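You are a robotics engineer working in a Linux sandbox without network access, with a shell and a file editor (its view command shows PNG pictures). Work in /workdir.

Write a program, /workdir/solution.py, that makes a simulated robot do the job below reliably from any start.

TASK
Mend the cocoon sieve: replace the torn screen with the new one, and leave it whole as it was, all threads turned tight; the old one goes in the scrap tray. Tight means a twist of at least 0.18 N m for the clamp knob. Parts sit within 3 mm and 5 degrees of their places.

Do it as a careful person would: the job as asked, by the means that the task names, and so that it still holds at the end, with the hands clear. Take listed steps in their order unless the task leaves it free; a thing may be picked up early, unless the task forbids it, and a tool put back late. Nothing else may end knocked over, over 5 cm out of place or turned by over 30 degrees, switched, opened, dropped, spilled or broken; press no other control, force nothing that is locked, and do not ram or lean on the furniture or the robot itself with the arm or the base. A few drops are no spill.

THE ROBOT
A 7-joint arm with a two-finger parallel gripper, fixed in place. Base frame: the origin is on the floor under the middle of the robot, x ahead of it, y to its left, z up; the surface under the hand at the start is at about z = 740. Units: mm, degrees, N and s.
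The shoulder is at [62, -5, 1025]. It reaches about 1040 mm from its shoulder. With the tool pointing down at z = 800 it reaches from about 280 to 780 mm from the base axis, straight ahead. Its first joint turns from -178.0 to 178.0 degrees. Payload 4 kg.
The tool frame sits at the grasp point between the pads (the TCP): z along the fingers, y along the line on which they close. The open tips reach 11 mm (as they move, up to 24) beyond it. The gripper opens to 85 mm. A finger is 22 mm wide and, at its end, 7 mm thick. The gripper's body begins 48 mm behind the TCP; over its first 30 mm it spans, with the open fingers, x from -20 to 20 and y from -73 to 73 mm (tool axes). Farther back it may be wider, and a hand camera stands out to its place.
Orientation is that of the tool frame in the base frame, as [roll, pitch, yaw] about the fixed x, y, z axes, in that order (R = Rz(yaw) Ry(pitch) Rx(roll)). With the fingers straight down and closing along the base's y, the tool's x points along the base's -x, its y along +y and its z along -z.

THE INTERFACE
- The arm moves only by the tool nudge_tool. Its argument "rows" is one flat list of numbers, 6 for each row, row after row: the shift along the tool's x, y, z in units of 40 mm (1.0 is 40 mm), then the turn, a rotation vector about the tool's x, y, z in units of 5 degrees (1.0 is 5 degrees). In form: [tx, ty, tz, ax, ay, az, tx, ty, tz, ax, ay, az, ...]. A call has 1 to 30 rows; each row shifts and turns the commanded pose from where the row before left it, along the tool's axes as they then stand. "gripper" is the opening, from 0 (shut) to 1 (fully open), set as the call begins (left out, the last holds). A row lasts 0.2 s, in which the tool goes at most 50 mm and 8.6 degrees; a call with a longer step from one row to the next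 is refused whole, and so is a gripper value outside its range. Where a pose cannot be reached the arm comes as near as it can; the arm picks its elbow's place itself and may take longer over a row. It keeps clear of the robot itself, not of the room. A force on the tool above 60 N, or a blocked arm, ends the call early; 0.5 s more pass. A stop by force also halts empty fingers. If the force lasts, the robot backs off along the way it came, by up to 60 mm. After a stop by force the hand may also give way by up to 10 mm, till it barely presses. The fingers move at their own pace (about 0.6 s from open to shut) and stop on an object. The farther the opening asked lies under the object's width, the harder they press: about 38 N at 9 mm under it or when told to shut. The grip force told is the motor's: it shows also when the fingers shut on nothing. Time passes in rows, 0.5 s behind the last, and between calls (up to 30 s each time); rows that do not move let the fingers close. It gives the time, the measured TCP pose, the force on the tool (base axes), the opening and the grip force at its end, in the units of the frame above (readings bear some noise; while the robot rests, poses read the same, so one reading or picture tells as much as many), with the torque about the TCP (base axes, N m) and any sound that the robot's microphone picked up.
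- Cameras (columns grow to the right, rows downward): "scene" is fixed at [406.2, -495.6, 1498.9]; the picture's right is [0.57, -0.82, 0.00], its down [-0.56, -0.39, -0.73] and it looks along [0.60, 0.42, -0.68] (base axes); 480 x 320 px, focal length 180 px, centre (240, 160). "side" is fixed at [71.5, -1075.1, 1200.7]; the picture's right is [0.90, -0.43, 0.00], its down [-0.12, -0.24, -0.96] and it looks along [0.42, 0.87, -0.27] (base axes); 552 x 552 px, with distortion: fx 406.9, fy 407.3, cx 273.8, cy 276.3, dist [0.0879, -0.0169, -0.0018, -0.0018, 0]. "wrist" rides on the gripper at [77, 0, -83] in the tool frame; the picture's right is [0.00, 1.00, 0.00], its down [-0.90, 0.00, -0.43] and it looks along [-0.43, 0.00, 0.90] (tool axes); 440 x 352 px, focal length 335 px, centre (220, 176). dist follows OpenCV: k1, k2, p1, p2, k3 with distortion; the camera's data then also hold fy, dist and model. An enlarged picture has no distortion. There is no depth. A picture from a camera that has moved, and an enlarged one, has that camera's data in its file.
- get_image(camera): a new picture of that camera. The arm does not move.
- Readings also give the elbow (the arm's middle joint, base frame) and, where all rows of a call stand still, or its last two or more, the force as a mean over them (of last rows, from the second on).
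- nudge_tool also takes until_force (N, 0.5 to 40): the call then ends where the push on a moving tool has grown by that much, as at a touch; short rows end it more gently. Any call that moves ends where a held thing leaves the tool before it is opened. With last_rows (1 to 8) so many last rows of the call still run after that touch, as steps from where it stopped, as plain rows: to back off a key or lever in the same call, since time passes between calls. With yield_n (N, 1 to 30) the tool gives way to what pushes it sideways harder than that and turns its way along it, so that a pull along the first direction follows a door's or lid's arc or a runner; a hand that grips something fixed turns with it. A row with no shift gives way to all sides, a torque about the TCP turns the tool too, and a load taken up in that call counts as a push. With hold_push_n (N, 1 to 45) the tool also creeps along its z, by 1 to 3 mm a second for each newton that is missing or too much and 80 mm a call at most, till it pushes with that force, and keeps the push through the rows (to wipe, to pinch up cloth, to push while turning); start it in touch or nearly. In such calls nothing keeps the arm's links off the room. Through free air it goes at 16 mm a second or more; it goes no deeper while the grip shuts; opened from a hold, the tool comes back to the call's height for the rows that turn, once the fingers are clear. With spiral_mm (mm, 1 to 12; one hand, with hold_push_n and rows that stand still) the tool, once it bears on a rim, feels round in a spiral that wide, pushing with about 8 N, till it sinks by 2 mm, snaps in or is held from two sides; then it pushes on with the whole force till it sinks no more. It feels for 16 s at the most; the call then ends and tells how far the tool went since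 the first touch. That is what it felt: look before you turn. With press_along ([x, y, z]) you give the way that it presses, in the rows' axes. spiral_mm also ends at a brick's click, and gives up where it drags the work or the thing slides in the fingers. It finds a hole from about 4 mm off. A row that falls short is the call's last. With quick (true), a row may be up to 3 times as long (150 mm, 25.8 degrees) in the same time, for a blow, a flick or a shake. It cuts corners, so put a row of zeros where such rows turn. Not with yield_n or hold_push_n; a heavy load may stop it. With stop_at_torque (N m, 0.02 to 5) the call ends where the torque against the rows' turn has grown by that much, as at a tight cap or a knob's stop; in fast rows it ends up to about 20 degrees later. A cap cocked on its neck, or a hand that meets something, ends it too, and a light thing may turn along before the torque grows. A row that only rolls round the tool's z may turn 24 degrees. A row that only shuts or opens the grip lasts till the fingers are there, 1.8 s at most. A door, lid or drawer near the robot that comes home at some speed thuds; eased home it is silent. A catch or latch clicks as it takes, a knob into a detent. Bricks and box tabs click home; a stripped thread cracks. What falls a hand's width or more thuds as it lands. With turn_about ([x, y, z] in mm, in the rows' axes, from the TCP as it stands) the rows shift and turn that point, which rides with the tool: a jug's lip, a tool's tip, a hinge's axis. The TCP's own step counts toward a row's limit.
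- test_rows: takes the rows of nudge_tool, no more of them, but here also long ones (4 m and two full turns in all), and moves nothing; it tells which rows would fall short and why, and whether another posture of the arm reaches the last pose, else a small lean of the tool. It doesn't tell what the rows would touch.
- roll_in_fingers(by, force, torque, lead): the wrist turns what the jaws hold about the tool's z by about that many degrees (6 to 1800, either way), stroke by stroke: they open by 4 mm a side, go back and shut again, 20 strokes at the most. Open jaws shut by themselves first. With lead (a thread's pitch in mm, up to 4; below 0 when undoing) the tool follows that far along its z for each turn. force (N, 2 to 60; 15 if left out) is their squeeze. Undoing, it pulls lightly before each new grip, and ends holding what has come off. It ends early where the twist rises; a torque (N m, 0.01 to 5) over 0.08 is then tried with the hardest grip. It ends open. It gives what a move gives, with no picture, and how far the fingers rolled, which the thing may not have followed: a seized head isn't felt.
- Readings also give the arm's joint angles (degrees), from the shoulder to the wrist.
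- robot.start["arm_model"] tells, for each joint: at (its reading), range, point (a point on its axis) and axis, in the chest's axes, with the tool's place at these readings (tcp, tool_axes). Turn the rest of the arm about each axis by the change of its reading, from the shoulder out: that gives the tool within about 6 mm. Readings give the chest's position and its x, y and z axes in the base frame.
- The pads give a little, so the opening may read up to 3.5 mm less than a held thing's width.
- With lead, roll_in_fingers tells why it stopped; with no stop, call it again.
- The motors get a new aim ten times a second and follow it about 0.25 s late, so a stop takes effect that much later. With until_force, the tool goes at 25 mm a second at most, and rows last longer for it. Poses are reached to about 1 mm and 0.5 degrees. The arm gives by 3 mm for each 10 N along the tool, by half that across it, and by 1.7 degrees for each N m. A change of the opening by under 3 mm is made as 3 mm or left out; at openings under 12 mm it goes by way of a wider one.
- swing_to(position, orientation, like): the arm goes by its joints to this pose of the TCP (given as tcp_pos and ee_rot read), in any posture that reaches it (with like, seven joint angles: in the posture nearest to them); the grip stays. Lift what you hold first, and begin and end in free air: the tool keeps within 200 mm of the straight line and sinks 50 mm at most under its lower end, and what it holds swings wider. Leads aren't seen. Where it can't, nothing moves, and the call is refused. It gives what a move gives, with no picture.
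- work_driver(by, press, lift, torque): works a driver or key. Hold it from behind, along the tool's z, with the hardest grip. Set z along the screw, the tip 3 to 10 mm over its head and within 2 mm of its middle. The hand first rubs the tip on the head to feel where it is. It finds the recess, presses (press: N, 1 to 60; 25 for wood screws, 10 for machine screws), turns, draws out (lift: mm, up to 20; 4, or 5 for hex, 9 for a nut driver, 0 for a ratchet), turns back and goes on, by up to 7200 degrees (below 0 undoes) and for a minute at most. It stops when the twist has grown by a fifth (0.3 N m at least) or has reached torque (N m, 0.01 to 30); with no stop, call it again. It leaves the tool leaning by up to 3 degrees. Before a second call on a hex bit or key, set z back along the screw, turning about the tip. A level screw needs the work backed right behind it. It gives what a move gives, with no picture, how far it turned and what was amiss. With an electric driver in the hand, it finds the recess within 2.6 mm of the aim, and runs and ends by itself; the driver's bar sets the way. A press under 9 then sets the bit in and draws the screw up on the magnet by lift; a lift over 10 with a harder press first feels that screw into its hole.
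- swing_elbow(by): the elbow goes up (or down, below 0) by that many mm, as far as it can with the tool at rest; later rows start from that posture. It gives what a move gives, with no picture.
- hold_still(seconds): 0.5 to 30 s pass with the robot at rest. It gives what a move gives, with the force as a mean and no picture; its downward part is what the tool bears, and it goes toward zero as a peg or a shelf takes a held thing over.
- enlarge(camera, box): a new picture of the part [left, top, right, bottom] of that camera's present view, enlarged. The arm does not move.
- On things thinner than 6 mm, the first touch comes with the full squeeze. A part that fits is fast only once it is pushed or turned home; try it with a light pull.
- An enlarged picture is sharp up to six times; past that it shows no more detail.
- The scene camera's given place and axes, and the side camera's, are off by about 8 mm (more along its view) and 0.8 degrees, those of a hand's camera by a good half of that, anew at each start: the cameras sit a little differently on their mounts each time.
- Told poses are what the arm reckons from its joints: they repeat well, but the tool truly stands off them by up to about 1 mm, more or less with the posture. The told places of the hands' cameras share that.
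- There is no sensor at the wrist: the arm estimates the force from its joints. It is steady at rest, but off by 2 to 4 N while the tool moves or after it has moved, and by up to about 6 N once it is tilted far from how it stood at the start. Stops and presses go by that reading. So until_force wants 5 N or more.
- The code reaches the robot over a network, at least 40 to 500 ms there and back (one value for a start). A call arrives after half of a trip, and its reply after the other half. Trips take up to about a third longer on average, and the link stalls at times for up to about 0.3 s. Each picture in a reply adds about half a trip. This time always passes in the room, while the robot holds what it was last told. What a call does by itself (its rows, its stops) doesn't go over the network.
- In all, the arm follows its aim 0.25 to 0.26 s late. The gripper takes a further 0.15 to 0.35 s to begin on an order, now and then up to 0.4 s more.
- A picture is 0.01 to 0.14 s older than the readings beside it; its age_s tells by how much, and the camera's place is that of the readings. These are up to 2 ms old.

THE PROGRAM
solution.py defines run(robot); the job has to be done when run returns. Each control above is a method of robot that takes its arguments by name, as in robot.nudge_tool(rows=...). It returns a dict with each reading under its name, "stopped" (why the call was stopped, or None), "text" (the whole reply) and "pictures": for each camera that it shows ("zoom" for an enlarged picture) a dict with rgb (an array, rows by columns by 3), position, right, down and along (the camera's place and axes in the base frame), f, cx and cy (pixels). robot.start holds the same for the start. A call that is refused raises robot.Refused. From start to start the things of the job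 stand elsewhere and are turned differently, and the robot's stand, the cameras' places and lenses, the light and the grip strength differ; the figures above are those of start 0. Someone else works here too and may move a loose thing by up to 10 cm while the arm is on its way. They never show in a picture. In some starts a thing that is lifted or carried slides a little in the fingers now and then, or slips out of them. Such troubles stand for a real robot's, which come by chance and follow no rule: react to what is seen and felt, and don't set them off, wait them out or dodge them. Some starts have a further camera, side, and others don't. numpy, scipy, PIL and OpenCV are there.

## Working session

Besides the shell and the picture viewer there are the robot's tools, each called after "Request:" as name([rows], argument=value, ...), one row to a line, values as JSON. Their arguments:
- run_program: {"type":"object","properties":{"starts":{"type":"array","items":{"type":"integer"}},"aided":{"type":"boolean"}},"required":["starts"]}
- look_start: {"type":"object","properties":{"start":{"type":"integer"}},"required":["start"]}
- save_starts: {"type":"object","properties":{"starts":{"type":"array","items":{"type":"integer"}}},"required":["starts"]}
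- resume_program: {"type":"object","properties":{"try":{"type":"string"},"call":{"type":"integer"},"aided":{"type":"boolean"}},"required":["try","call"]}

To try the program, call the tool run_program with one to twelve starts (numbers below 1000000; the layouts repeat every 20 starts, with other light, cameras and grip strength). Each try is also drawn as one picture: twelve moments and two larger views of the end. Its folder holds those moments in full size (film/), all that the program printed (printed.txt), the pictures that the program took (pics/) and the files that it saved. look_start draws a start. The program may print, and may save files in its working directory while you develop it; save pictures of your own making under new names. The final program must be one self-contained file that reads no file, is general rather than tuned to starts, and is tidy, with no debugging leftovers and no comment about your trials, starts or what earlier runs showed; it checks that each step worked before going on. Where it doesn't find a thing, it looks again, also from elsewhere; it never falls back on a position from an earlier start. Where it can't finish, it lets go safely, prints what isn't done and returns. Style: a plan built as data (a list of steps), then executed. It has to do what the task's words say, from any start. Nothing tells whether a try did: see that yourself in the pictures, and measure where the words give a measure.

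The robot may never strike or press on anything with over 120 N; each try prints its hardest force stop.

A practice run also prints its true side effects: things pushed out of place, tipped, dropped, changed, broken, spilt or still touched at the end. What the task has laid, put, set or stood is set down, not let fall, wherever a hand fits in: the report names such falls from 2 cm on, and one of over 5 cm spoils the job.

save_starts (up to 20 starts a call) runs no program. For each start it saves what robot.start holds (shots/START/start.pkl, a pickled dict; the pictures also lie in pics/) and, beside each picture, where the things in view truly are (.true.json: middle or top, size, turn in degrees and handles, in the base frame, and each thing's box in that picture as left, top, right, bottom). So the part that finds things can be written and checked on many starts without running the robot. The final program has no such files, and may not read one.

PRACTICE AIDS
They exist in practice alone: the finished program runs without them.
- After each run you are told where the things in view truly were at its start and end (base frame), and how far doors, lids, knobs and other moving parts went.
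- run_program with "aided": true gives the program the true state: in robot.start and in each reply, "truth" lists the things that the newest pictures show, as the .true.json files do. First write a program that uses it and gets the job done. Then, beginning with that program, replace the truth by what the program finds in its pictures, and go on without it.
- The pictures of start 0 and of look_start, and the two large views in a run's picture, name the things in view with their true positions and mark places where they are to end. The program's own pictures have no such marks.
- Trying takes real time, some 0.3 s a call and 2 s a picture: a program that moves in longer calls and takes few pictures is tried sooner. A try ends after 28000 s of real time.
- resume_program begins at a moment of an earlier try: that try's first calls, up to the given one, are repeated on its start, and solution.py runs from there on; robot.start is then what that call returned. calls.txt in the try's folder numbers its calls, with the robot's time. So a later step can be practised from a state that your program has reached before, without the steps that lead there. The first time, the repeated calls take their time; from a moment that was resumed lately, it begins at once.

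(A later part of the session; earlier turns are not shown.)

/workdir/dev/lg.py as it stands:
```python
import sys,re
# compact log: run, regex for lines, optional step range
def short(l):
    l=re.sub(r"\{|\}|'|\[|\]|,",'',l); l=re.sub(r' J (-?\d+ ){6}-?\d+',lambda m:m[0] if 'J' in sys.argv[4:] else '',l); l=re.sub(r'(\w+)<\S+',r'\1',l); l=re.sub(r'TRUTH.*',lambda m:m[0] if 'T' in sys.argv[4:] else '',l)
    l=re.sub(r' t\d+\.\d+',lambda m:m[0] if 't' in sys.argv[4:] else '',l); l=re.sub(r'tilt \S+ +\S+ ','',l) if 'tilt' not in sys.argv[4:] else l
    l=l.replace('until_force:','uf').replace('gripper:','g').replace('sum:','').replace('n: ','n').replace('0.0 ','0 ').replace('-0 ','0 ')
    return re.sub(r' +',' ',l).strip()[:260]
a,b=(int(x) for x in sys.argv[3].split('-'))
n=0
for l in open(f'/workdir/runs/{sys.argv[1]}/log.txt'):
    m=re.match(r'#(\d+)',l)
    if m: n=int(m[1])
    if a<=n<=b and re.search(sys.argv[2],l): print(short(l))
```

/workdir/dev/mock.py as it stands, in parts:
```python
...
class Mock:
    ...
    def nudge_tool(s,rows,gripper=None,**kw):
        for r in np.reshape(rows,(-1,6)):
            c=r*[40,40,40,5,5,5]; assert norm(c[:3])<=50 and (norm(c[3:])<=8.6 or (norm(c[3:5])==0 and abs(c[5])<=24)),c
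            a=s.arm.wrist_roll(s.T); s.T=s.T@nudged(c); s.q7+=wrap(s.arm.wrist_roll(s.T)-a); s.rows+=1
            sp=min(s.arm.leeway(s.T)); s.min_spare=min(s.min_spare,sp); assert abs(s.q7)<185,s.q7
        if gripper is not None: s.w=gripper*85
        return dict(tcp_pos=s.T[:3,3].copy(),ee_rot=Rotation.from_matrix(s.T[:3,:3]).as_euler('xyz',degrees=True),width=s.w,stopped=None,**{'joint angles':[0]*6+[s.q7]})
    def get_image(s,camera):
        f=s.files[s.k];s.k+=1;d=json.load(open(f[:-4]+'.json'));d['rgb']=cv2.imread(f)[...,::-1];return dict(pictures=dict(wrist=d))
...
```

View /workdir/runs/065_start131/film.png

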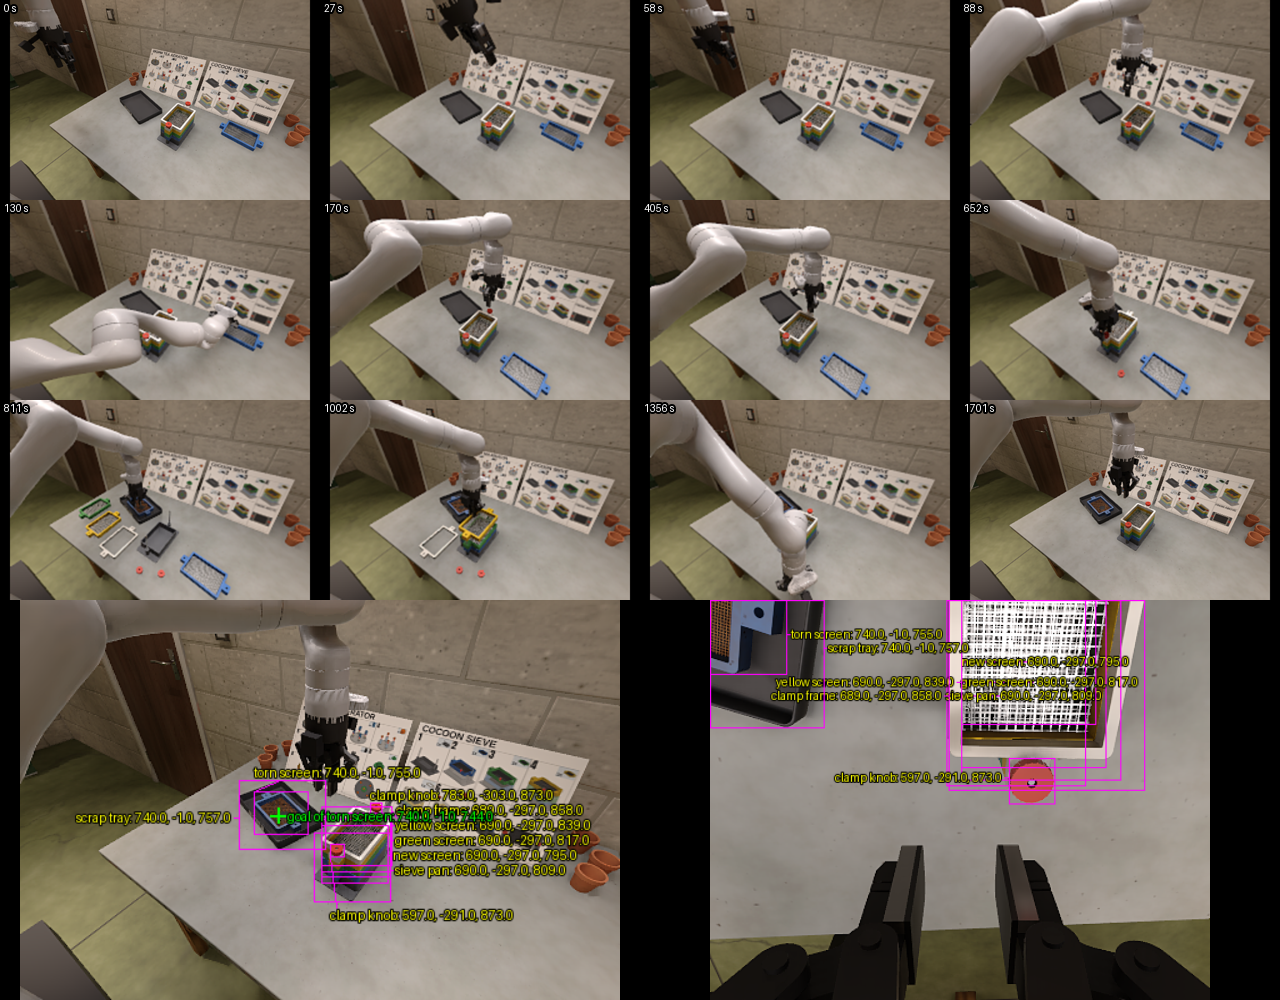

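Request:
run_program(starts=[120,123,125,126,127,128,129,130,151,136,138,142])

```text
start 120: the program ran to its end; ended at 1558 s after 420 calls; force stops 0; side effects: none; picture: runs/066_start120/film.png
truly, at the start (base frame, mm): sieve pan middle [373.0, 46.0, 809.0], turned -151.0 degrees; new screen middle [642.0, -361.0, 751.0], turned -86.0 degrees; green screen middle [373.0, 46.0, 817.0], turned -151.0 degrees; yellow screen middle [373.0, 46.0, 839.0], turned -151.0 degrees; clamp frame middle [373.0, 46.0, 858.0], turned -151.0 degrees; clamp knob middle [454.0, 92.0, 873.0], turned -151.0 degrees; clamp knob middle [292.0, 1.0, 873.0], turned -151.0 degrees; torn screen middle [373.0, 46.0, 795.0], turned -151.0 degrees; scrap tray top [626.0, 6.0, 744.0], turned -99.0 degrees; scrap tray middle [626.0, 6.0, 757.0], turned -99.0 degrees
truly, at the end (base frame, mm): sieve pan middle [373.0, 48.0, 809.0], turned -150.0 degrees; new screen middle [373.0, 48.0, 795.0], turned -150.0 degrees; green screen middle [373.0, 47.0, 817.0], turned -150.0 degrees; yellow screen middle [373.0, 47.0, 839.0], turned -150.0 degrees; clamp frame middle [373.0, 47.0, 858.0], turned -150.0 degrees; clamp knob middle [454.0, 94.0, 873.0], turned 138.0 degrees; clamp knob middle [293.0, 2.0, 873.0], turned 107.0 degrees; torn screen middle [626.0, 7.0, 755.0], turned -99.0 degrees; scrap tray top [626.0, 6.0, 744.0], turned -99.0 degrees; scrap tray middle [626.0, 6.0, 757.0], turned -99.0 degrees
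Trouble: the clamp frame is not where it should be.
The sieve is mended.

start 123: the program ran to its end; ended at 1702 s after 454 calls; force stops 0; side effects: none; picture: runs/066_start123/film.png
truly, at the start (base frame, mm): sieve pan middle [464.0, -22.0, 809.0], turned -177.0 degrees; new screen middle [698.0, -537.0, 751.0], turned -90.0 degrees; green screen middle [464.0, -22.0, 817.0], turned -177.0 degrees; yellow screen middle [464.0, -22.0, 839.0], turned -177.0 degrees; clamp frame middle [464.0, -22.0, 858.0], turned -177.0 degrees; clamp knob middle [557.0, -17.0, 873.0], turned -177.0 degrees; clamp knob middle [371.0, -27.0, 873.0], turned -177.0 degrees; torn screen middle [464.0, -22.0, 795.0], turned -177.0 degrees; scrap tray top [710.0, -4.0, 744.0], turned -86.0 degrees
truly, at the end (base frame, mm): sieve pan middle [464.0, -22.0, 809.0], turned -177.0 degrees; new screen middle [463.0, -22.0, 795.0], turned -178.0 degrees; green screen middle [464.0, -23.0, 817.0], turned -177.0 degrees; yellow screen middle [464.0, -23.0, 839.0], turned -178.0 degrees; clamp frame middle [463.0, -22.0, 858.0], turned -177.0 degrees; clamp knob middle [557.0, -18.0, 873.0], turned -55.0 degrees; clamp knob middle [371.0, -26.0, 873.0], turned -88.0 degrees; torn screen middle [710.0, -5.0, 755.0], turned -87.0 degrees; scrap tray top [710.0, -4.0, 744.0], turned -86.0 degrees; scrap tray middle [710.0, -4.0, 757.0], turned -86.0 degrees
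Trouble: the green screen has slid in the fingers.
The sieve is mended.

start 125: the program ran to its end; ended at 1585 s after 414 calls; force stops 0; side effects: none; picture: runs/066_start125/film.png
truly, at the start (base frame, mm): sieve pan middle [460.0, -119.0, 809.0], turned -172.0 degrees; new screen middle [693.0, -477.0, 751.0], turned -91.0 degrees; green screen middle [460.0, -119.0, 817.0], turned -172.0 degrees; yellow screen middle [460.0, -119.0, 839.0], turned -172.0 degrees; clamp frame middle [460.0, -119.0, 858.0], turned -172.0 degrees; clamp knob middle [552.0, -107.0, 873.0], turned -172.0 degrees; clamp knob middle [368.0, -132.0, 873.0], turned -172.0 degrees; torn screen middle [460.0, -119.0, 795.0], turned -172.0 degrees; scrap tray top [683.0, -14.0, 744.0], turned -89.0 degrees; scrap tray middle [683.0, -14.0, 757.0], turned -89.0 degrees
truly, at the end (base frame, mm): sieve pan middle [459.0, -120.0, 809.0], turned -173.0 degrees; new screen middle [459.0, -121.0, 795.0], turned -173.0 degrees; green screen middle [459.0, -120.0, 817.0], turned -173.0 degrees; yellow screen middle [460.0, -120.0, 839.0], turned -173.0 degrees; clamp frame middle [458.0, -119.0, 858.0], turned -173.0 degrees; clamp knob middle [552.0, -108.0, 873.0], turned -48.0 degrees; clamp knob middle [367.0, -132.0, 873.0], turned 103.0 degrees; torn screen middle [684.0, -15.0, 755.0], turned -88.0 degrees; scrap tray top [683.0, -14.0, 744.0], turned -89.0 degrees; scrap tray middle [683.0, -14.0, 757.0], turned -89.0 degrees
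Trouble: the arm was stopped (stopped in row 1: the held thing left the tool; the commanded pose is now the measured one).
The sieve is mended.

start 126: the program ran to its end; ended at 1608 s after 447 calls; force stops 0; side effects: none; picture: runs/066_start126/film.png
truly, at the start (base frame, mm): sieve pan middle [494.0, -147.0, 809.0], turned -147.0 degrees; new screen middle [768.0, -472.0, 751.0], turned -91.0 degrees; green screen middle [494.0, -147.0, 817.0], turned -147.0 degrees; yellow screen middle [494.0, -147.0, 839.0], turned -147.0 degrees; clamp frame middle [494.0, -147.0, 858.0], turned -147.0 degrees; clamp knob middle [572.0, -97.0, 873.0], turned -147.0 degrees; clamp knob middle [415.0, -198.0, 873.0], turned -147.0 degrees; torn screen middle [494.0, -147.0, 795.0], turned -147.0 degrees; scrap tray top [755.0, 32.0, 744.0], turned -105.0 degrees; scrap tray middle [755.0, 32.0, 757.0], turned -105.0 degrees
truly, at the end (base frame, mm): sieve pan middle [494.0, -147.0, 809.0], turned -147.0 degrees; new screen middle [495.0, -147.0, 795.0], turned -148.0 degrees; green screen middle [495.0, -147.0, 817.0], turned -147.0 degrees; yellow screen middle [494.0, -147.0, 839.0], turned -147.0 degrees; clamp frame middle [494.0, -147.0, 858.0], turned -147.0 degrees; clamp knob middle [573.0, -97.0, 873.0], turned 169.0 degrees; clamp knob middle [416.0, -197.0, 873.0], turned -32.0 degrees; torn screen middle [756.0, 34.0, 755.0], turned -105.0 degrees; scrap tray top [755.0, 32.0, 744.0], turned -105.0 degrees
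Trouble: the fingers missed the green screen.
The sieve is mended.

start 127: the program ran to its end; ended at 1823 s after 318 calls; force stops 0; side effects: none; picture: runs/066_start127/film.png
truly, at the start (base frame, mm): sieve pan middle [563.0, 51.0, 809.0], turned -171.0 degrees; new screen middle [814.0, -463.0, 751.0], turned -97.0 degrees; green screen middle [563.0, 51.0, 817.0], turned -171.0 degrees; yellow screen middle [563.0, 51.0, 839.0], turned -171.0 degrees; clamp frame middle [563.0, 51.0, 858.0], turned -171.0 degrees; clamp knob middle [655.0, 66.0, 873.0], turned -171.0 degrees; clamp knob middle [471.0, 36.0, 873.0], turned -171.0 degrees; torn screen middle [563.0, 51.0, 795.0], turned -171.0 degrees; scrap tray top [800.0, 102.0, 744.0], turned -86.0 degrees
truly, at the end (base frame, mm): sieve pan middle [562.0, 43.0, 809.0], turned -165.0 degrees; new screen middle [654.0, -349.0, 751.0], turned -126.0 degrees; green screen middle [561.0, 44.0, 817.0], turned -165.0 degrees; yellow screen middle [561.0, 44.0, 839.0], turned -165.0 degrees; clamp frame middle [561.0, 44.0, 858.0], turned -165.0 degrees; clamp knob middle [725.0, -84.0, 747.0], turned 161.0 degrees; clamp knob middle [472.0, 20.0, 879.0], turned 115.0 degrees; torn screen middle [561.0, 44.0, 795.0], turned -165.0 degrees; scrap tray top [800.0, 102.0, 744.0], turned -86.0 degrees; scrap tray middle [800.0, 102.0, 757.0], turned -86.0 degrees
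Trouble: the second clamp knob has not come off.
Trouble: the second clamp knob has left the fingers.
Trouble: the second clamp knob has left the fingers.
Trouble: the second clamp knob has left the fingers.
Trouble: the second clamp knob has not come off.
Trouble: the second clamp knob has not come off.
Not done: unscrew second clamp knob, remove clamp frame, remove yellow screen, remove green screen, scrap torn screen, put on new screen, put on green screen, put on yellow screen, put on clamp frame, screw on first clamp knob, screw on second clamp knob, tighten second clamp knob, tighten first clamp knob, put back, stand clear

start 128: the program ran to its end; ended at 1560 s after 432 calls; force stops 0; side effects: none; picture: runs/066_start128/film.png
truly, at the start (base frame, mm): sieve pan middle [495.0, -49.0, 809.0], turned 167.0 degrees; new screen middle [741.0, -483.0, 751.0], turned -90.0 degrees; green screen middle [495.0, -49.0, 817.0], turned 167.0 degrees; yellow screen middle [495.0, -49.0, 839.0], turned 167.0 degrees; clamp frame middle [495.0, -49.0, 858.0], turned 167.0 degrees; clamp knob middle [586.0, -70.0, 873.0], turned 167.0 degrees; clamp knob middle [404.0, -28.0, 873.0], turned 167.0 degrees; torn screen middle [495.0, -49.0, 795.0], turned 167.0 degrees; scrap tray top [745.0, -84.0, 744.0], turned -102.0 degrees
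truly, at the end (base frame, mm): sieve pan middle [495.0, -48.0, 809.0], turned 167.0 degrees; new screen middle [495.0, -49.0, 795.0], turned 167.0 degrees; green screen middle [495.0, -49.0, 817.0], turned 167.0 degrees; yellow screen middle [495.0, -49.0, 839.0], turned 167.0 degrees; clamp frame middle [494.0, -49.0, 858.0], turned 167.0 degrees; clamp knob middle [586.0, -69.0, 873.0], turned -75.0 degrees; clamp knob middle [404.0, -28.0, 873.0], turned 5.0 degrees; torn screen middle [745.0, -85.0, 755.0], turned -102.0 degrees; scrap tray top [745.0, -84.0, 744.0], turned -102.0 degrees; scrap tray middle [745.0, -84.0, 757.0], turned -102.0 degrees
Trouble: the yellow screen has slid in the fingers.
The sieve is mended.

start 129: the program ran to its end; ended at 1644 s after 450 calls; force stops 0; side effects: none; picture: runs/066_start129/film.png
truly, at the start (base frame, mm): sieve pan middle [438.0, 37.0, 809.0], turned -144.0 degrees; new screen middle [724.0, -408.0, 751.0], turned -93.0 degrees; green screen middle [438.0, 37.0, 817.0], turned -144.0 degrees; yellow screen middle [438.0, 37.0, 839.0], turned -144.0 degrees; clamp frame middle [438.0, 37.0, 858.0], turned -144.0 degrees; clamp knob middle [513.0, 92.0, 873.0], turned -144.0 degrees; clamp knob middle [363.0, -18.0, 873.0], turned -144.0 degrees; torn screen middle [438.0, 37.0, 795.0], turned -144.0 degrees; scrap tray top [710.0, 148.0, 744.0], turned -86.0 degrees
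truly, at the end (base frame, mm): sieve pan middle [439.0, 39.0, 809.0], turned -142.0 degrees; new screen middle [439.0, 38.0, 795.0], turned -142.0 degrees; green screen middle [440.0, 40.0, 817.0], turned -142.0 degrees; yellow screen middle [440.0, 40.0, 839.0], turned -142.0 degrees; clamp frame middle [438.0, 39.0, 858.0], turned -142.0 degrees; clamp knob middle [513.0, 96.0, 873.0], turned -115.0 degrees; clamp knob middle [366.0, -18.0, 873.0], turned 8.0 degrees; torn screen middle [709.0, 148.0, 755.0], turned -86.0 degrees; scrap tray top [710.0, 148.0, 744.0], turned -86.0 degrees
The sieve is mended.

start 130: the program ran to its end; ended at 1664 s after 456 calls; force stops 0; side effects: none; picture: runs/066_start130/film.png
truly, at the start (base frame, mm): sieve pan middle [544.0, -287.0, 809.0], turned 135.0 degrees; new screen middle [625.0, -535.0, 751.0], turned -85.0 degrees; green screen middle [544.0, -287.0, 817.0], turned 135.0 degrees; yellow screen middle [544.0, -287.0, 839.0], turned 135.0 degrees; clamp frame middle [544.0, -287.0, 858.0], turned 135.0 degrees; clamp knob middle [609.0, -353.0, 873.0], turned 135.0 degrees; clamp knob middle [478.0, -221.0, 873.0], turned 135.0 degrees; torn screen middle [544.0, -287.0, 795.0], turned 135.0 degrees; scrap tray top [618.0, 53.0, 744.0], turned -100.0 degrees
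truly, at the end (base frame, mm): sieve pan middle [543.0, -287.0, 809.0], turned 134.0 degrees; new screen middle [542.0, -287.0, 795.0], turned 134.0 degrees; green screen middle [543.0, -287.0, 817.0], turned 135.0 degrees; yellow screen middle [544.0, -288.0, 839.0], turned 134.0 degrees; clamp frame middle [542.0, -287.0, 858.0], turned 134.0 degrees; clamp knob middle [608.0, -354.0, 873.0], turned -52.0 degrees; clamp knob middle [478.0, -221.0, 873.0], turned -93.0 degrees; torn screen middle [618.0, 53.0, 755.0], turned -100.0 degrees; scrap tray top [618.0, 53.0, 744.0], turned -100.0 degrees; scrap tray middle [618.0, 53.0, 757.0], turned -100.0 degrees; aerator leaflet middle [889.0, -65.0, 873.0], turned -90.0 degrees
Trouble: the clamp frame has slid in the fingers.
The sieve is mended.

start 151: the program ran to its end; ended at 1621 s after 447 calls; force stops 0; side effects: none; picture: runs/066_start151/film.png
truly, at the start (base frame, mm): sieve pan middle [690.0, -298.0, 809.0], turned 177.0 degrees; new screen middle [846.0, -588.0, 751.0], turned -98.0 degrees; green screen middle [690.0, -298.0, 817.0], turned 177.0 degrees; yellow screen middle [690.0, -298.0, 839.0], turned 177.0 degrees; clamp frame middle [690.0, -298.0, 858.0], turned 177.0 degrees; clamp knob middle [783.0, -303.0, 873.0], turned 177.0 degrees; clamp knob middle [597.0, -292.0, 873.0], turned 177.0 degrees; torn screen middle [690.0, -298.0, 795.0], turned 177.0 degrees; scrap tray top [740.0, -1.0, 744.0], turned -111.0 degrees
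truly, at the end (base frame, mm): sieve pan middle [692.0, -298.0, 809.0], turned 176.0 degrees; new screen middle [693.0, -298.0, 795.0], turned 176.0 degrees; green screen middle [693.0, -298.0, 817.0], turned 176.0 degrees; yellow screen middle [693.0, -299.0, 839.0], turned 176.0 degrees; clamp frame middle [691.0, -298.0, 858.0], turned 176.0 degrees; clamp knob middle [785.0, -304.0, 873.0], turned -83.0 degrees; clamp knob middle [599.0, -292.0, 873.0], turned -73.0 degrees; torn screen middle [740.0, -2.0, 755.0], turned -111.0 degrees; scrap tray top [740.0, -1.0, 744.0], turned -111.0 degrees; scrap tray middle [740.0, -1.0, 757.0], turned -111.0 degrees
The sieve is mended.

start 136: the program ran to its end; ended at 1706 s after 475 calls; force stops 0; side effects: none; picture: runs/066_start136/film.png
truly, at the start (base frame, mm): sieve pan middle [664.0, -136.0, 809.0], turned 166.0 degrees; new screen middle [757.0, -390.0, 751.0], turned -83.0 degrees; green screen middle [664.0, -136.0, 817.0], turned 166.0 degrees; yellow screen middle [664.0, -136.0, 839.0], turned 166.0 degrees; clamp frame middle [664.0, -136.0, 858.0], turned 166.0 degrees; clamp knob middle [754.0, -158.0, 873.0], turned 166.0 degrees; clamp knob middle [574.0, -114.0, 873.0], turned 166.0 degrees; torn screen middle [664.0, -136.0, 795.0], turned 166.0 degrees; scrap tray top [712.0, 170.0, 744.0], turned -103.0 degrees; scrap tray middle [712.0, 170.0, 757.0], turned -103.0 degrees
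truly, at the end (base frame, mm): sieve pan middle [663.0, -136.0, 809.0], turned 168.0 degrees; new screen middle [663.0, -136.0, 795.0], turned 168.0 degrees; green screen middle [664.0, -136.0, 817.0], turned 168.0 degrees; yellow screen middle [663.0, -136.0, 839.0], turned 168.0 degrees; clamp frame middle [664.0, -136.0, 858.0], turned 168.0 degrees; clamp knob middle [754.0, -156.0, 873.0], turned -50.0 degrees; clamp knob middle [572.0, -117.0, 873.0], turned -76.0 degrees; torn screen middle [713.0, 169.0, 755.0], turned -102.0 degrees; scrap tray top [712.0, 170.0, 744.0], turned -103.0 degrees
Trouble: the clamp frame does not lift.
The sieve is mended.

start 138: the program ran to its end; ended at 1626 s after 441 calls; force stops 0; side effects: none; picture: runs/066_start138/film.png
truly, at the start (base frame, mm): sieve pan middle [386.0, -256.0, 809.0], turned -128.0 degrees; new screen middle [718.0, -476.0, 751.0], turned -83.0 degrees; green screen middle [386.0, -256.0, 817.0], turned -128.0 degrees; yellow screen middle [386.0, -256.0, 839.0], turned -128.0 degrees; clamp frame middle [386.0, -256.0, 858.0], turned -128.0 degrees; clamp knob middle [443.0, -182.0, 873.0], turned -128.0 degrees; clamp knob middle [329.0, -330.0, 873.0], turned -128.0 degrees; torn screen middle [386.0, -256.0, 795.0], turned -128.0 degrees; scrap tray top [686.0, 3.0, 744.0], turned -106.0 degrees
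truly, at the end (base frame, mm): sieve pan middle [386.0, -255.0, 809.0], turned -127.0 degrees; new screen middle [386.0, -256.0, 795.0], turned -127.0 degrees; green screen middle [385.0, -255.0, 817.0], turned -128.0 degrees; yellow screen middle [386.0, -255.0, 839.0], turned -128.0 degrees; clamp frame middle [385.0, -255.0, 858.0], turned -127.0 degrees; clamp knob middle [442.0, -181.0, 873.0], turned -157.0 degrees; clamp knob middle [329.0, -329.0, 873.0], turned -29.0 degrees; torn screen middle [686.0, 3.0, 755.0], turned -106.0 degrees; scrap tray top [686.0, 3.0, 744.0], turned -106.0 degrees
The sieve is mended.

start 142: the program ran to its end; ended at 1614 s after 396 calls; force stops 0; side effects: none; picture: runs/066_start142/film.png
truly, at the start (base frame, mm): sieve pan middle [543.0, -275.0, 809.0], turned -164.0 degrees; new screen middle [745.0, -567.0, 751.0], turned -98.0 degrees; green screen middle [543.0, -275.0, 817.0], turned -164.0 degrees; yellow screen middle [543.0, -275.0, 839.0], turned -164.0 degrees; clamp frame middle [543.0, -275.0, 858.0], turned -164.0 degrees; clamp knob middle [632.0, -249.0, 873.0], turned -164.0 degrees; clamp knob middle [453.0, -300.0, 873.0], turned -164.0 degrees; torn screen middle [543.0, -275.0, 795.0], turned -164.0 degrees; scrap tray top [653.0, 71.0, 744.0], turned -108.0 degrees; scrap tray middle [653.0, 71.0, 757.0], turned -108.0 degrees
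truly, at the end (base frame, mm): sieve pan middle [543.0, -275.0, 809.0], turned -165.0 degrees; new screen middle [543.0, -275.0, 795.0], turned -165.0 degrees; green screen middle [543.0, -275.0, 817.0], turned -165.0 degrees; yellow screen middle [543.0, -275.0, 839.0], turned -165.0 degrees; clamp frame middle [542.0, -275.0, 858.0], turned -165.0 degrees; clamp knob middle [633.0, -250.0, 873.0], turned -40.0 degrees; clamp knob middle [453.0, -300.0, 873.0], turned -48.0 degrees; torn screen middle [652.0, 71.0, 755.0], turned -107.0 degrees
The sieve is mended.
```

```bash
cd /workdir; awk '{print $1":"$2":"substr($4,1,4)}' runs/066_start127/calls.txt | sed -n '85,318p' | grep -n "" | awk -F: '{ if ($4=="roll") printf "\n[%s %s ROLL] ", $2,$3; else if ($4=="swin") printf "S "; else if ($4=="get_") printf "p"; else printf "."}'; echo; python3 - <<'E'
import glob,re
# how the undoing ended in the logged runs
from collections import Counter
C=Counter()
for f in sorted(glob.glob('/workdir/runs/0[3-6]*/log.txt')):
    for l in open(f):
        if 'roll_in_fingers' in l and "'by': -720" in l and 'STOP' in l:
            w=float(re.search(r' w ([\d.]+)',l)[1]); C[(l.split('STOP ')[1].split("['")[0][:90],round(w))]+=1
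for k,v in C.most_common(): print(v,k)
E
python3 dev/lg.py 064_start276 'wind|clasp<unscrew|reach_for<unscrew|lift<unscrew' 50-110 J | cut -c1-230 | tail -14
```

```text
.
[86 524.1 ROLL] .
[88 595.9 ROLL] .
[90 650.5 ROLL] .....S .p.p.p.p.p.p.p.p.p.p...
[120 768.8 ROLL] .
[122 836.5 ROLL] .
[124 891.6 ROLL] ..S .p.p.p.p.p.p.p.p.p.p.S .p.p.p.p.p.p.p.p.p.p...
[173 1049.5 ROLL] .
[175 1118.0 ROLL] .
[177 1155.8 ROLL] ..S .p.p.p.p.p.p.p.p.p.p.S .p.p.p.p.p.p.p.p.p.p...
[226 1312.8 ROLL] .
[228 1381.9 ROLL] .
[230 1410.1 ROLL] ..S .p.p.p.p.p.p.p.p.p.p.S .p.p.p.p.p.p.p.p.p.p...
[279 1573.0 ROLL] .
[281 1618.4 ROLL] .....S .p.p.p.p.p.p.p.p.p.p...
[311 1736.1 ROLL] .
[313 1816.9 ROLL] .....
119 ('it has come off its thread and is still held ', 27)
51 ('it has come off its thread and is still held ', 28)
#81 wind n1 0 0 0 -0.2 0.1 0 710.9 -150.8 901.3 -179.8 0.1 106.8 F 0.8 -1.4 0.7 M 0.09 0.06 0.03 w 41.4 J -18 59 -17 38 14 84 114
#82 wind roll_in_fingers by: -720 lead: -1.0 force: 30 710.1 -150.3 906.6 180 0.3 156.9 F 0.2 -0.5 -1.0 M 0.17 -0.15 -0.01 w 28.1 J -20 59 -25 39 22 84 162 STOP it has come off its thread and is still held fingers rolled: -230 str
#84 lift uf 8 n3 -0.1 0 -15.0 0 0 0 710.1 -149.9 921.8 180 0.3 156.9 F -0.1 -0.5 0.8 M -0.01 -0.09 -0.06 w 28.1 J -20 59 -25 37 21 87 162
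#96 reach_for n2 1.0 0.1 34.9 -0.1 -0.1 0 531.8 -102.5 912.2 179.9 -0.1 -72.0 F 0.6 -0.8 1.1 M -0.01 0.02 0.14 w 44.1 J 2 32 22 92 -13 60 -48
#97 reach_for uf 6.0 n7 -1.3 -0.6 19.5 0.1 -0.1 0 531.7 -100.5 893.5 -180 -0.1 -72.1 F 0.7 -1.1 0.6 M 0.09 -0.03 0.05 w 43.7 J 2 33 22 93 -14 57 -48
#98 clasp g 0 n1 0 0 0 0 0 0 530.9 -100.6 892.8 -180 -0.1 -72.1 F -1.0 -2.0 1.2 M 0 -0.02 0.05 w 28.1 J 2 33 22 93 -14 56 -48
#99 wind roll_in_fingers by: -720 lead: -1.0 force: 30 531.3 -101.8 895.2 -178.8 0 107.9 F 1.7 0 0.6 M -0.1 0.09 0.14 w 41.4 J -32 37 -33 90 23 61 101 fingers rolled: -720 strokes: 5
#100 wind n1 0 0 0 -1.2 0 0 531.0 -101.9 895.2 -179.9 -0.2 107.9 F 1.1 -0.5 0.8 M 0.09 -0.14 0.12 w 42.2 J -33 37 -34 91 22 59 101
#101 wind roll_in_fingers by: -720 lead: -1.0 force: 30 531.0 -102.0 897.5 -179.1 -0.1 107.8 F 2.4 1.4 0.1 M -0.36 0.32 0.13 w 41.4 J -33 37 -34 90 23 61 100 fingers rolled: -720 strokes: 6
#102 wind n1 0 0 0 -0.9 -0.1 0 530.7 -101.9 897.4 -179.8 0 107.8 F 0.8 -0.3 0.8 M -0.01 0.05 0.11 w 41.4 J -34 36 -34 91 23 60 100
#103 wind roll_in_fingers by: -720 lead: -1.0 force: 30 530.4 -102.3 900.4 179.8 0 107.9 F 1.8 0.6 -0.7 M -0.22 0.29 0.06 w 41.4 J -36 37 -37 91 25 60 99 fingers rolled: -720 strokes: 6
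#104 wind n1 0 0 0 0.2 0 0 530.4 -102.2 900.5 179.8 0 107.9 F 1.8 0.4 -0.7 M -0.18 0.29 0.06 w 41.4 J -36 37 -37 91 25 60 99
#105 wind roll_in_fingers by: -720 lead: -1.0 force: 30 530 -102.9 905.6 179.9 0.2 -162.4 F 2.0 0 0 M -0.17 0.38 -0.06 w 27.7 J -48 48 -65 90 45 71 173 STOP it has come off its thread and is still held fingers rolled: -270 strokes
#107 lift uf 8 n3 -0.1 0 -15.0 0 0 0 530.2 -103.1 921.3 179.9 0.2 -162.4 F 1.0 -0.4 -0.5 M 0 0.23 -0.1 w 27.7 J -49 49 -70 89 47 75 171
```

View /workdir/runs/066_start127/film.png

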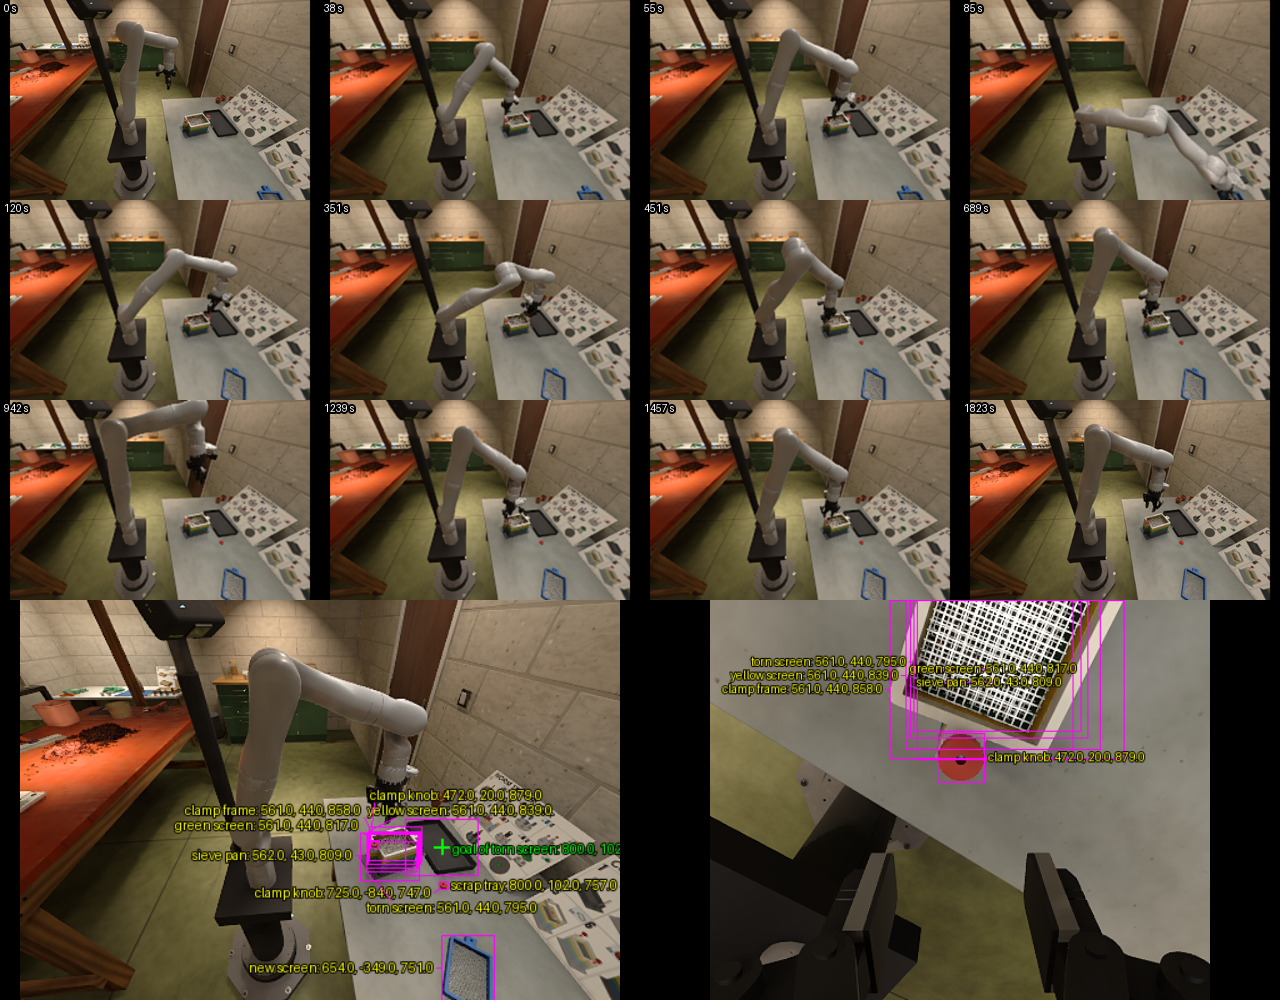

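```bash
cd /workdir && cat > solution.py <<'E'
def run(robot):
    print('\n'.join(l for l in robot.start["text"].split('\n') if not l.startswith(('chest','elbow','joints allow'))))
    r=robot.get_image(camera="wrist")
    for t in r.get("truth") or []:
        if 'knob' in t['name'] or 'frame' in t['name']: print(t['name'],t['centre'],t['yaw'],t['tilt'],t['foot_top_z'])
E
sed -n '78,96p' runs/066_start127/calls.txt | tr '\n' ';'
```

```text
78 381.6 s get_image;79 386.9 s nudge_tool;80 387.0 s get_image;81 388.2 s nudge_tool;82 390.3 s nudge_tool;83 391.5 s nudge_tool;84 451.3 s roll_in_fingers;85 452.1 s nudge_tool;86 524.1 s roll_in_fingers;87 524.9 s nudge_tool;88 595.9 s roll_in_fingers;89 596.7 s nudge_tool;90 650.5 s roll_in_fingers;91 651.8 s nudge_tool;92 653.0 s nudge_tool;93 654.0 s nudge_tool;94 655.0 s nudge_tool;95 656.5 s nudge_tool;96 660.3 s swing_to;
```

Request:
resume_program(try="066_start127", call=90, aided=true)

```text
start 127: the program ran to its end; ended at 651 s after 1 calls; force stops 0; side effects: none; picture: runs/067_start127/film.png
truly, at the start (base frame, mm): sieve pan middle [563.0, 51.0, 809.0], turned -171.0 degrees; new screen middle [814.0, -463.0, 751.0], turned -97.0 degrees; green screen middle [563.0, 51.0, 817.0], turned -171.0 degrees; yellow screen middle [563.0, 51.0, 839.0], turned -171.0 degrees; clamp frame middle [563.0, 51.0, 858.0], turned -171.0 degrees; clamp knob middle [655.0, 66.0, 873.0], turned -171.0 degrees; clamp knob middle [471.0, 36.0, 873.0], turned -171.0 degrees; torn screen middle [563.0, 51.0, 795.0], turned -171.0 degrees; scrap tray top [800.0, 102.0, 744.0], turned -86.0 degrees
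truly, at the end (base frame, mm): sieve pan middle [563.0, 50.0, 809.0], turned -171.0 degrees; new screen middle [654.0, -349.0, 751.0], turned -126.0 degrees; green screen middle [563.0, 50.0, 817.0], turned -171.0 degrees; yellow screen middle [563.0, 50.0, 839.0], turned -171.0 degrees; clamp frame middle [563.0, 50.0, 858.0], turned -171.0 degrees; clamp knob middle [725.0, -84.0, 747.0], turned 161.0 degrees; clamp knob middle [471.0, 35.0, 879.0], turned 110.0 degrees; torn screen middle [563.0, 50.0, 795.0], turned -171.0 degrees; scrap tray top [800.0, 102.0, 744.0], turned -86.0 degrees; scrap tray middle [800.0, 102.0, 757.0], turned -86.0 degrees
time: 650.5
tcp_pos: [471.2, 35.6, 901.0]
ee_rot: [179.8, 0.2, 79.3]
force: [0.1, 2.0, 0.0]
mean force: [0.18, 1.85, -0.06]
moment: [-0.44, 0.08, -0.04]
width: 41.7
grasp_force: 0.0
joint angles: [-23.2, 29.7, -40.5, 104.6, 23.7, 54.3, 51.6]
fingers rolled: -294.0
strokes: 6
stopped: it turns too hard, or the strokes slip, at about 0.70 N m
clamp frame [563.0, 50.0, 858.0] -171.0 0 [850.0, 866.0]
clamp knob [725.0, -84.0, 747.0] 161.0 0 [740.0, 755.0]
clamp knob [471.0, 35.0, 879.0] 110.0 0 [872.0, 887.0]
```

Request:
resume_program(try="066_start127", call=120, aided=true)

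```text
start 127: the program ran to its end; ended at 769 s after 1 calls; force stops 0; side effects: none; picture: runs/068_start127/film.png
truly, at the start (base frame, mm): sieve pan middle [563.0, 51.0, 809.0], turned -171.0 degrees; new screen middle [814.0, -463.0, 751.0], turned -97.0 degrees; green screen middle [563.0, 51.0, 817.0], turned -171.0 degrees; yellow screen middle [563.0, 51.0, 839.0], turned -171.0 degrees; clamp frame middle [563.0, 51.0, 858.0], turned -171.0 degrees; clamp knob middle [655.0, 66.0, 873.0], turned -171.0 degrees; clamp knob middle [471.0, 36.0, 873.0], turned -171.0 degrees; torn screen middle [563.0, 51.0, 795.0], turned -171.0 degrees; scrap tray top [800.0, 102.0, 744.0], turned -86.0 degrees
truly, at the end (base frame, mm): sieve pan middle [563.0, 49.0, 809.0], turned -170.0 degrees; new screen middle [654.0, -349.0, 751.0], turned -126.0 degrees; green screen middle [563.0, 49.0, 817.0], turned -170.0 degrees; yellow screen middle [563.0, 49.0, 839.0], turned -170.0 degrees; clamp frame middle [563.0, 49.0, 858.0], turned -170.0 degrees; clamp knob middle [725.0, -84.0, 747.0], turned 161.0 degrees; clamp knob middle [471.0, 33.0, 879.0], turned 114.0 degrees; torn screen middle [563.0, 49.0, 795.0], turned -170.0 degrees; scrap tray top [800.0, 102.0, 744.0], turned -86.0 degrees; scrap tray middle [800.0, 102.0, 757.0], turned -86.0 degrees
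time: 768.8
tcp_pos: [471.1, 33.4, 903.0]
ee_rot: [-179.8, 0.1, 125.7]
force: [-1.8, 0.7, -1.1]
mean force: [-1.85, 0.67, -1.08]
moment: [-0.26, -0.34, 0.1]
width: 41.2
grasp_force: 0.0
joint angles: [-28.3, 32.4, -48.6, 104.1, 28.9, 56.9, 93.4]
fingers rolled: -720.0
strokes: 6
clamp frame [563.0, 49.0, 858.0] -170.0 0 [850.0, 866.0]
clamp knob [725.0, -84.0, 747.0] 161.0 0 [740.0, 755.0]
clamp knob [471.0, 33.0, 879.0] 114.0 0 [872.0, 887.0]
```

```bash
cd /workdir && cat > /tmp/head.py <<'E'
import numpy as np
def tools(robot):
    def short(tag,r): print(tag,r["tcp_pos"],r["ee_rot"],'F',r["force"],'M',r["moment"],r["width"],(r["stopped"] or '')[:40],r.get("heard") or '',pic())
    def pic():
        r=robot.get_image(camera="wrist")
        return [(t['centre'],t['yaw'],t['tilt'],t['foot_top_z']) for t in r.get("truth") or [] if 'knob' in t['name'] and t['centre'][0]<600]
    def send(tag,steps,**k):
        r=robot.nudge_tool(rows=(np.array(steps,float)/[40,40,40,5,5,5]).ravel().tolist(),**k); short(tag,r); return r
    return send,short
E
cat /tmp/head.py > solution.py; cat >> solution.py <<'E'
def run(robot):
    send,short=tools(robot)
    send('down',[[0,0,2,0,0,0]])
    send('grip',[[0]*6],gripper=0)
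    send('pull',[[0,0,-1,0,0,0]]*4,until_force=12)
    send('back',[[0,0,1,0,0,0]]*4,until_force=12)
    send('undo',[[0,0,0,0,0,-5]]*2)
    send('doup',[[0,0,0,0,0,5]]*4)
    send('doup',[[0,0,0,0,0,5]]*4)
    send('undo',[[0,0,0,0,0,-5]]*6)
    send('undo',[[0,0,0,0,0,-5]]*4)
    send('pull',[[0,0,-1,0,0,0]]*6,until_force=12)
E
```

```text
(no output)
```

Request:
resume_program(try="066_start127", call=90, aided=true)

```text
start 127: the program ran to its end; ended at 667 s after 20 calls; force stops 0; side effects: sv nut1 is still touched; picture: runs/069_start127/film.png
truly, at the start (base frame, mm): sieve pan middle [563.0, 51.0, 809.0], turned -171.0 degrees; new screen middle [814.0, -463.0, 751.0], turned -97.0 degrees; green screen middle [563.0, 51.0, 817.0], turned -171.0 degrees; yellow screen middle [563.0, 51.0, 839.0], turned -171.0 degrees; clamp frame middle [563.0, 51.0, 858.0], turned -171.0 degrees; clamp knob middle [655.0, 66.0, 873.0], turned -171.0 degrees; clamp knob middle [471.0, 36.0, 873.0], turned -171.0 degrees; torn screen middle [563.0, 51.0, 795.0], turned -171.0 degrees; scrap tray top [800.0, 102.0, 744.0], turned -86.0 degrees
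truly, at the end (base frame, mm): sieve pan middle [563.0, 50.0, 809.0], turned -171.0 degrees; new screen middle [654.0, -349.0, 751.0], turned -126.0 degrees; green screen middle [563.0, 50.0, 817.0], turned -171.0 degrees; yellow screen middle [563.0, 50.0, 839.0], turned -171.0 degrees; clamp frame middle [563.0, 50.0, 858.0], turned -171.0 degrees; clamp knob middle [725.0, -84.0, 747.0], turned 161.0 degrees; clamp knob middle [471.0, 36.0, 885.0], turned 130.0 degrees; torn screen middle [563.0, 50.0, 795.0], turned -171.0 degrees; scrap tray top [800.0, 102.0, 744.0], turned -86.0 degrees; scrap tray middle [800.0, 102.0, 757.0], turned -86.0 degrees
down [471.4, 35.4, 898.9] [179.8, 0.2, 79.3] F [0.3, 1.6, -0.2] M [-0.43, 0.06, 0.04] 41.7   [([471.0, 35.0, 879.0], 110.0, 0, [872.0, 887.0])]
grip [471.4, 35.4, 899.3] [179.8, 0.2, 79.3] F [0.2, 1.6, -0.1] M [-0.43, 0.07, 0.04] 28.0   [([471.0, 35.0, 879.0], 110.0, 0, [872.0, 887.0])]
pull [471.3, 36.0, 903.2] [179.8, 0.2, 79.3] F [0.8, 1.1, -1.5] M [-0.34, 0.16, -0.02] 28.0   [([471.0, 35.0, 883.0], 110.0, 0, [876.0, 891.0])]
back [471.6, 36.0, 899.5] [179.8, 0.2, 79.3] F [0.7, 0.4, -0.8] M [-0.41, 0.19, -0.04] 28.0   [([471.0, 35.0, 879.0], 110.0, 0, [872.0, 887.0])]
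undo [471.4, 35.7, 899.5] [179.8, 0.2, 89.3] F [1.3, 0.7, -1.7] M [-0.22, 0.12, 0.06] 28.0   [([471.0, 35.0, 879.0], 120.0, 0, [872.0, 887.0])]
doup [471.6, 36.1, 899.5] [179.9, 0.2, 69.1] F [1.0, 0.7, -1.2] M [-0.22, 0.26, -0.12] 28.0   [([471.0, 35.0, 879.0], 100.0, 0, [872.0, 887.0])]
doup [471.5, 35.8, 899.4] [179.8, 0.2, 49.4] F [1.0, 1.5, -0.7] M [-0.46, 0.39, 0.11] 28.0   [([471.0, 35.0, 879.0], 80.0, 0, [872.0, 887.0])]
undo [471.5, 36.0, 899.7] [179.7, 0.2, 79.3] F [-0.1, 0.4, 0.6] M [-0.17, 0.2, -0.05] 28.0   [([471.0, 35.0, 880.0], 110.0, 0, [872.0, 887.0])]
undo [471.1, 36.0, 899.6] [179.8, 0.3, 99.3] F [1.5, 1.1, -1.8] M [-0.15, 0.43, -0.07] 28.0   [([471.0, 35.0, 880.0], 130.0, 0, [872.0, 887.0])]
pull [471.6, 36.2, 904.7] [179.8, 0.3, 99.2] F [0.4, 1.9, -3.1] M [-0.3, 0.13, -0.12] 28.0   [([471.0, 36.0, 885.0], 130.0, 0, [877.0, 892.0])]
```

```bash
cd /workdir && cat $(ls -d runs/0*_start127 | tail -1)/printed.txt
```

```text
down [471.4, 35.4, 898.9] [179.8, 0.2, 79.3] F [0.3, 1.6, -0.2] M [-0.43, 0.06, 0.04] 41.7   [([471.0, 35.0, 879.0], 110.0, 0, [872.0, 887.0])]
grip [471.4, 35.4, 899.3] [179.8, 0.2, 79.3] F [0.2, 1.6, -0.1] M [-0.43, 0.07, 0.04] 28.0   [([471.0, 35.0, 879.0], 110.0, 0, [872.0, 887.0])]
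pull [471.3, 36.0, 903.2] [179.8, 0.2, 79.3] F [0.8, 1.1, -1.5] M [-0.34, 0.16, -0.02] 28.0   [([471.0, 35.0, 883.0], 110.0, 0, [876.0, 891.0])]
back [471.6, 36.0, 899.5] [179.8, 0.2, 79.3] F [0.7, 0.4, -0.8] M [-0.41, 0.19, -0.04] 28.0   [([471.0, 35.0, 879.0], 110.0, 0, [872.0, 887.0])]
undo [471.4, 35.7, 899.5] [179.8, 0.2, 89.3] F [1.3, 0.7, -1.7] M [-0.22, 0.12, 0.06] 28.0   [([471.0, 35.0, 879.0], 120.0, 0, [872.0, 887.0])]
doup [471.6, 36.1, 899.5] [179.9, 0.2, 69.1] F [1.0, 0.7, -1.2] M [-0.22, 0.26, -0.12] 28.0   [([471.0, 35.0, 879.0], 100.0, 0, [872.0, 887.0])]
doup [471.5, 35.8, 899.4] [179.8, 0.2, 49.4] F [1.0, 1.5, -0.7] M [-0.46, 0.39, 0.11] 28.0   [([471.0, 35.0, 879.0], 80.0, 0, [872.0, 887.0])]
undo [471.5, 36.0, 899.7] [179.7, 0.2, 79.3] F [-0.1, 0.4, 0.6] M [-0.17, 0.2, -0.05] 28.0   [([471.0, 35.0, 880.0], 110.0, 0, [872.0, 887.0])]
undo [471.1, 36.0, 899.6] [179.8, 0.3, 99.3] F [1.5, 1.1, -1.8] M [-0.15, 0.43, -0.07] 28.0   [([471.0, 35.0, 880.0], 130.0, 0, [872.0, 887.0])]
pull [471.6, 36.2, 904.7] [179.8, 0.3, 99.2] F [0.4, 1.9, -3.1] M [-0.3, 0.13, -0.12] 28.0   [([471.0, 36.0, 885.0], 130.0, 0, [877.0, 892.0])]
```

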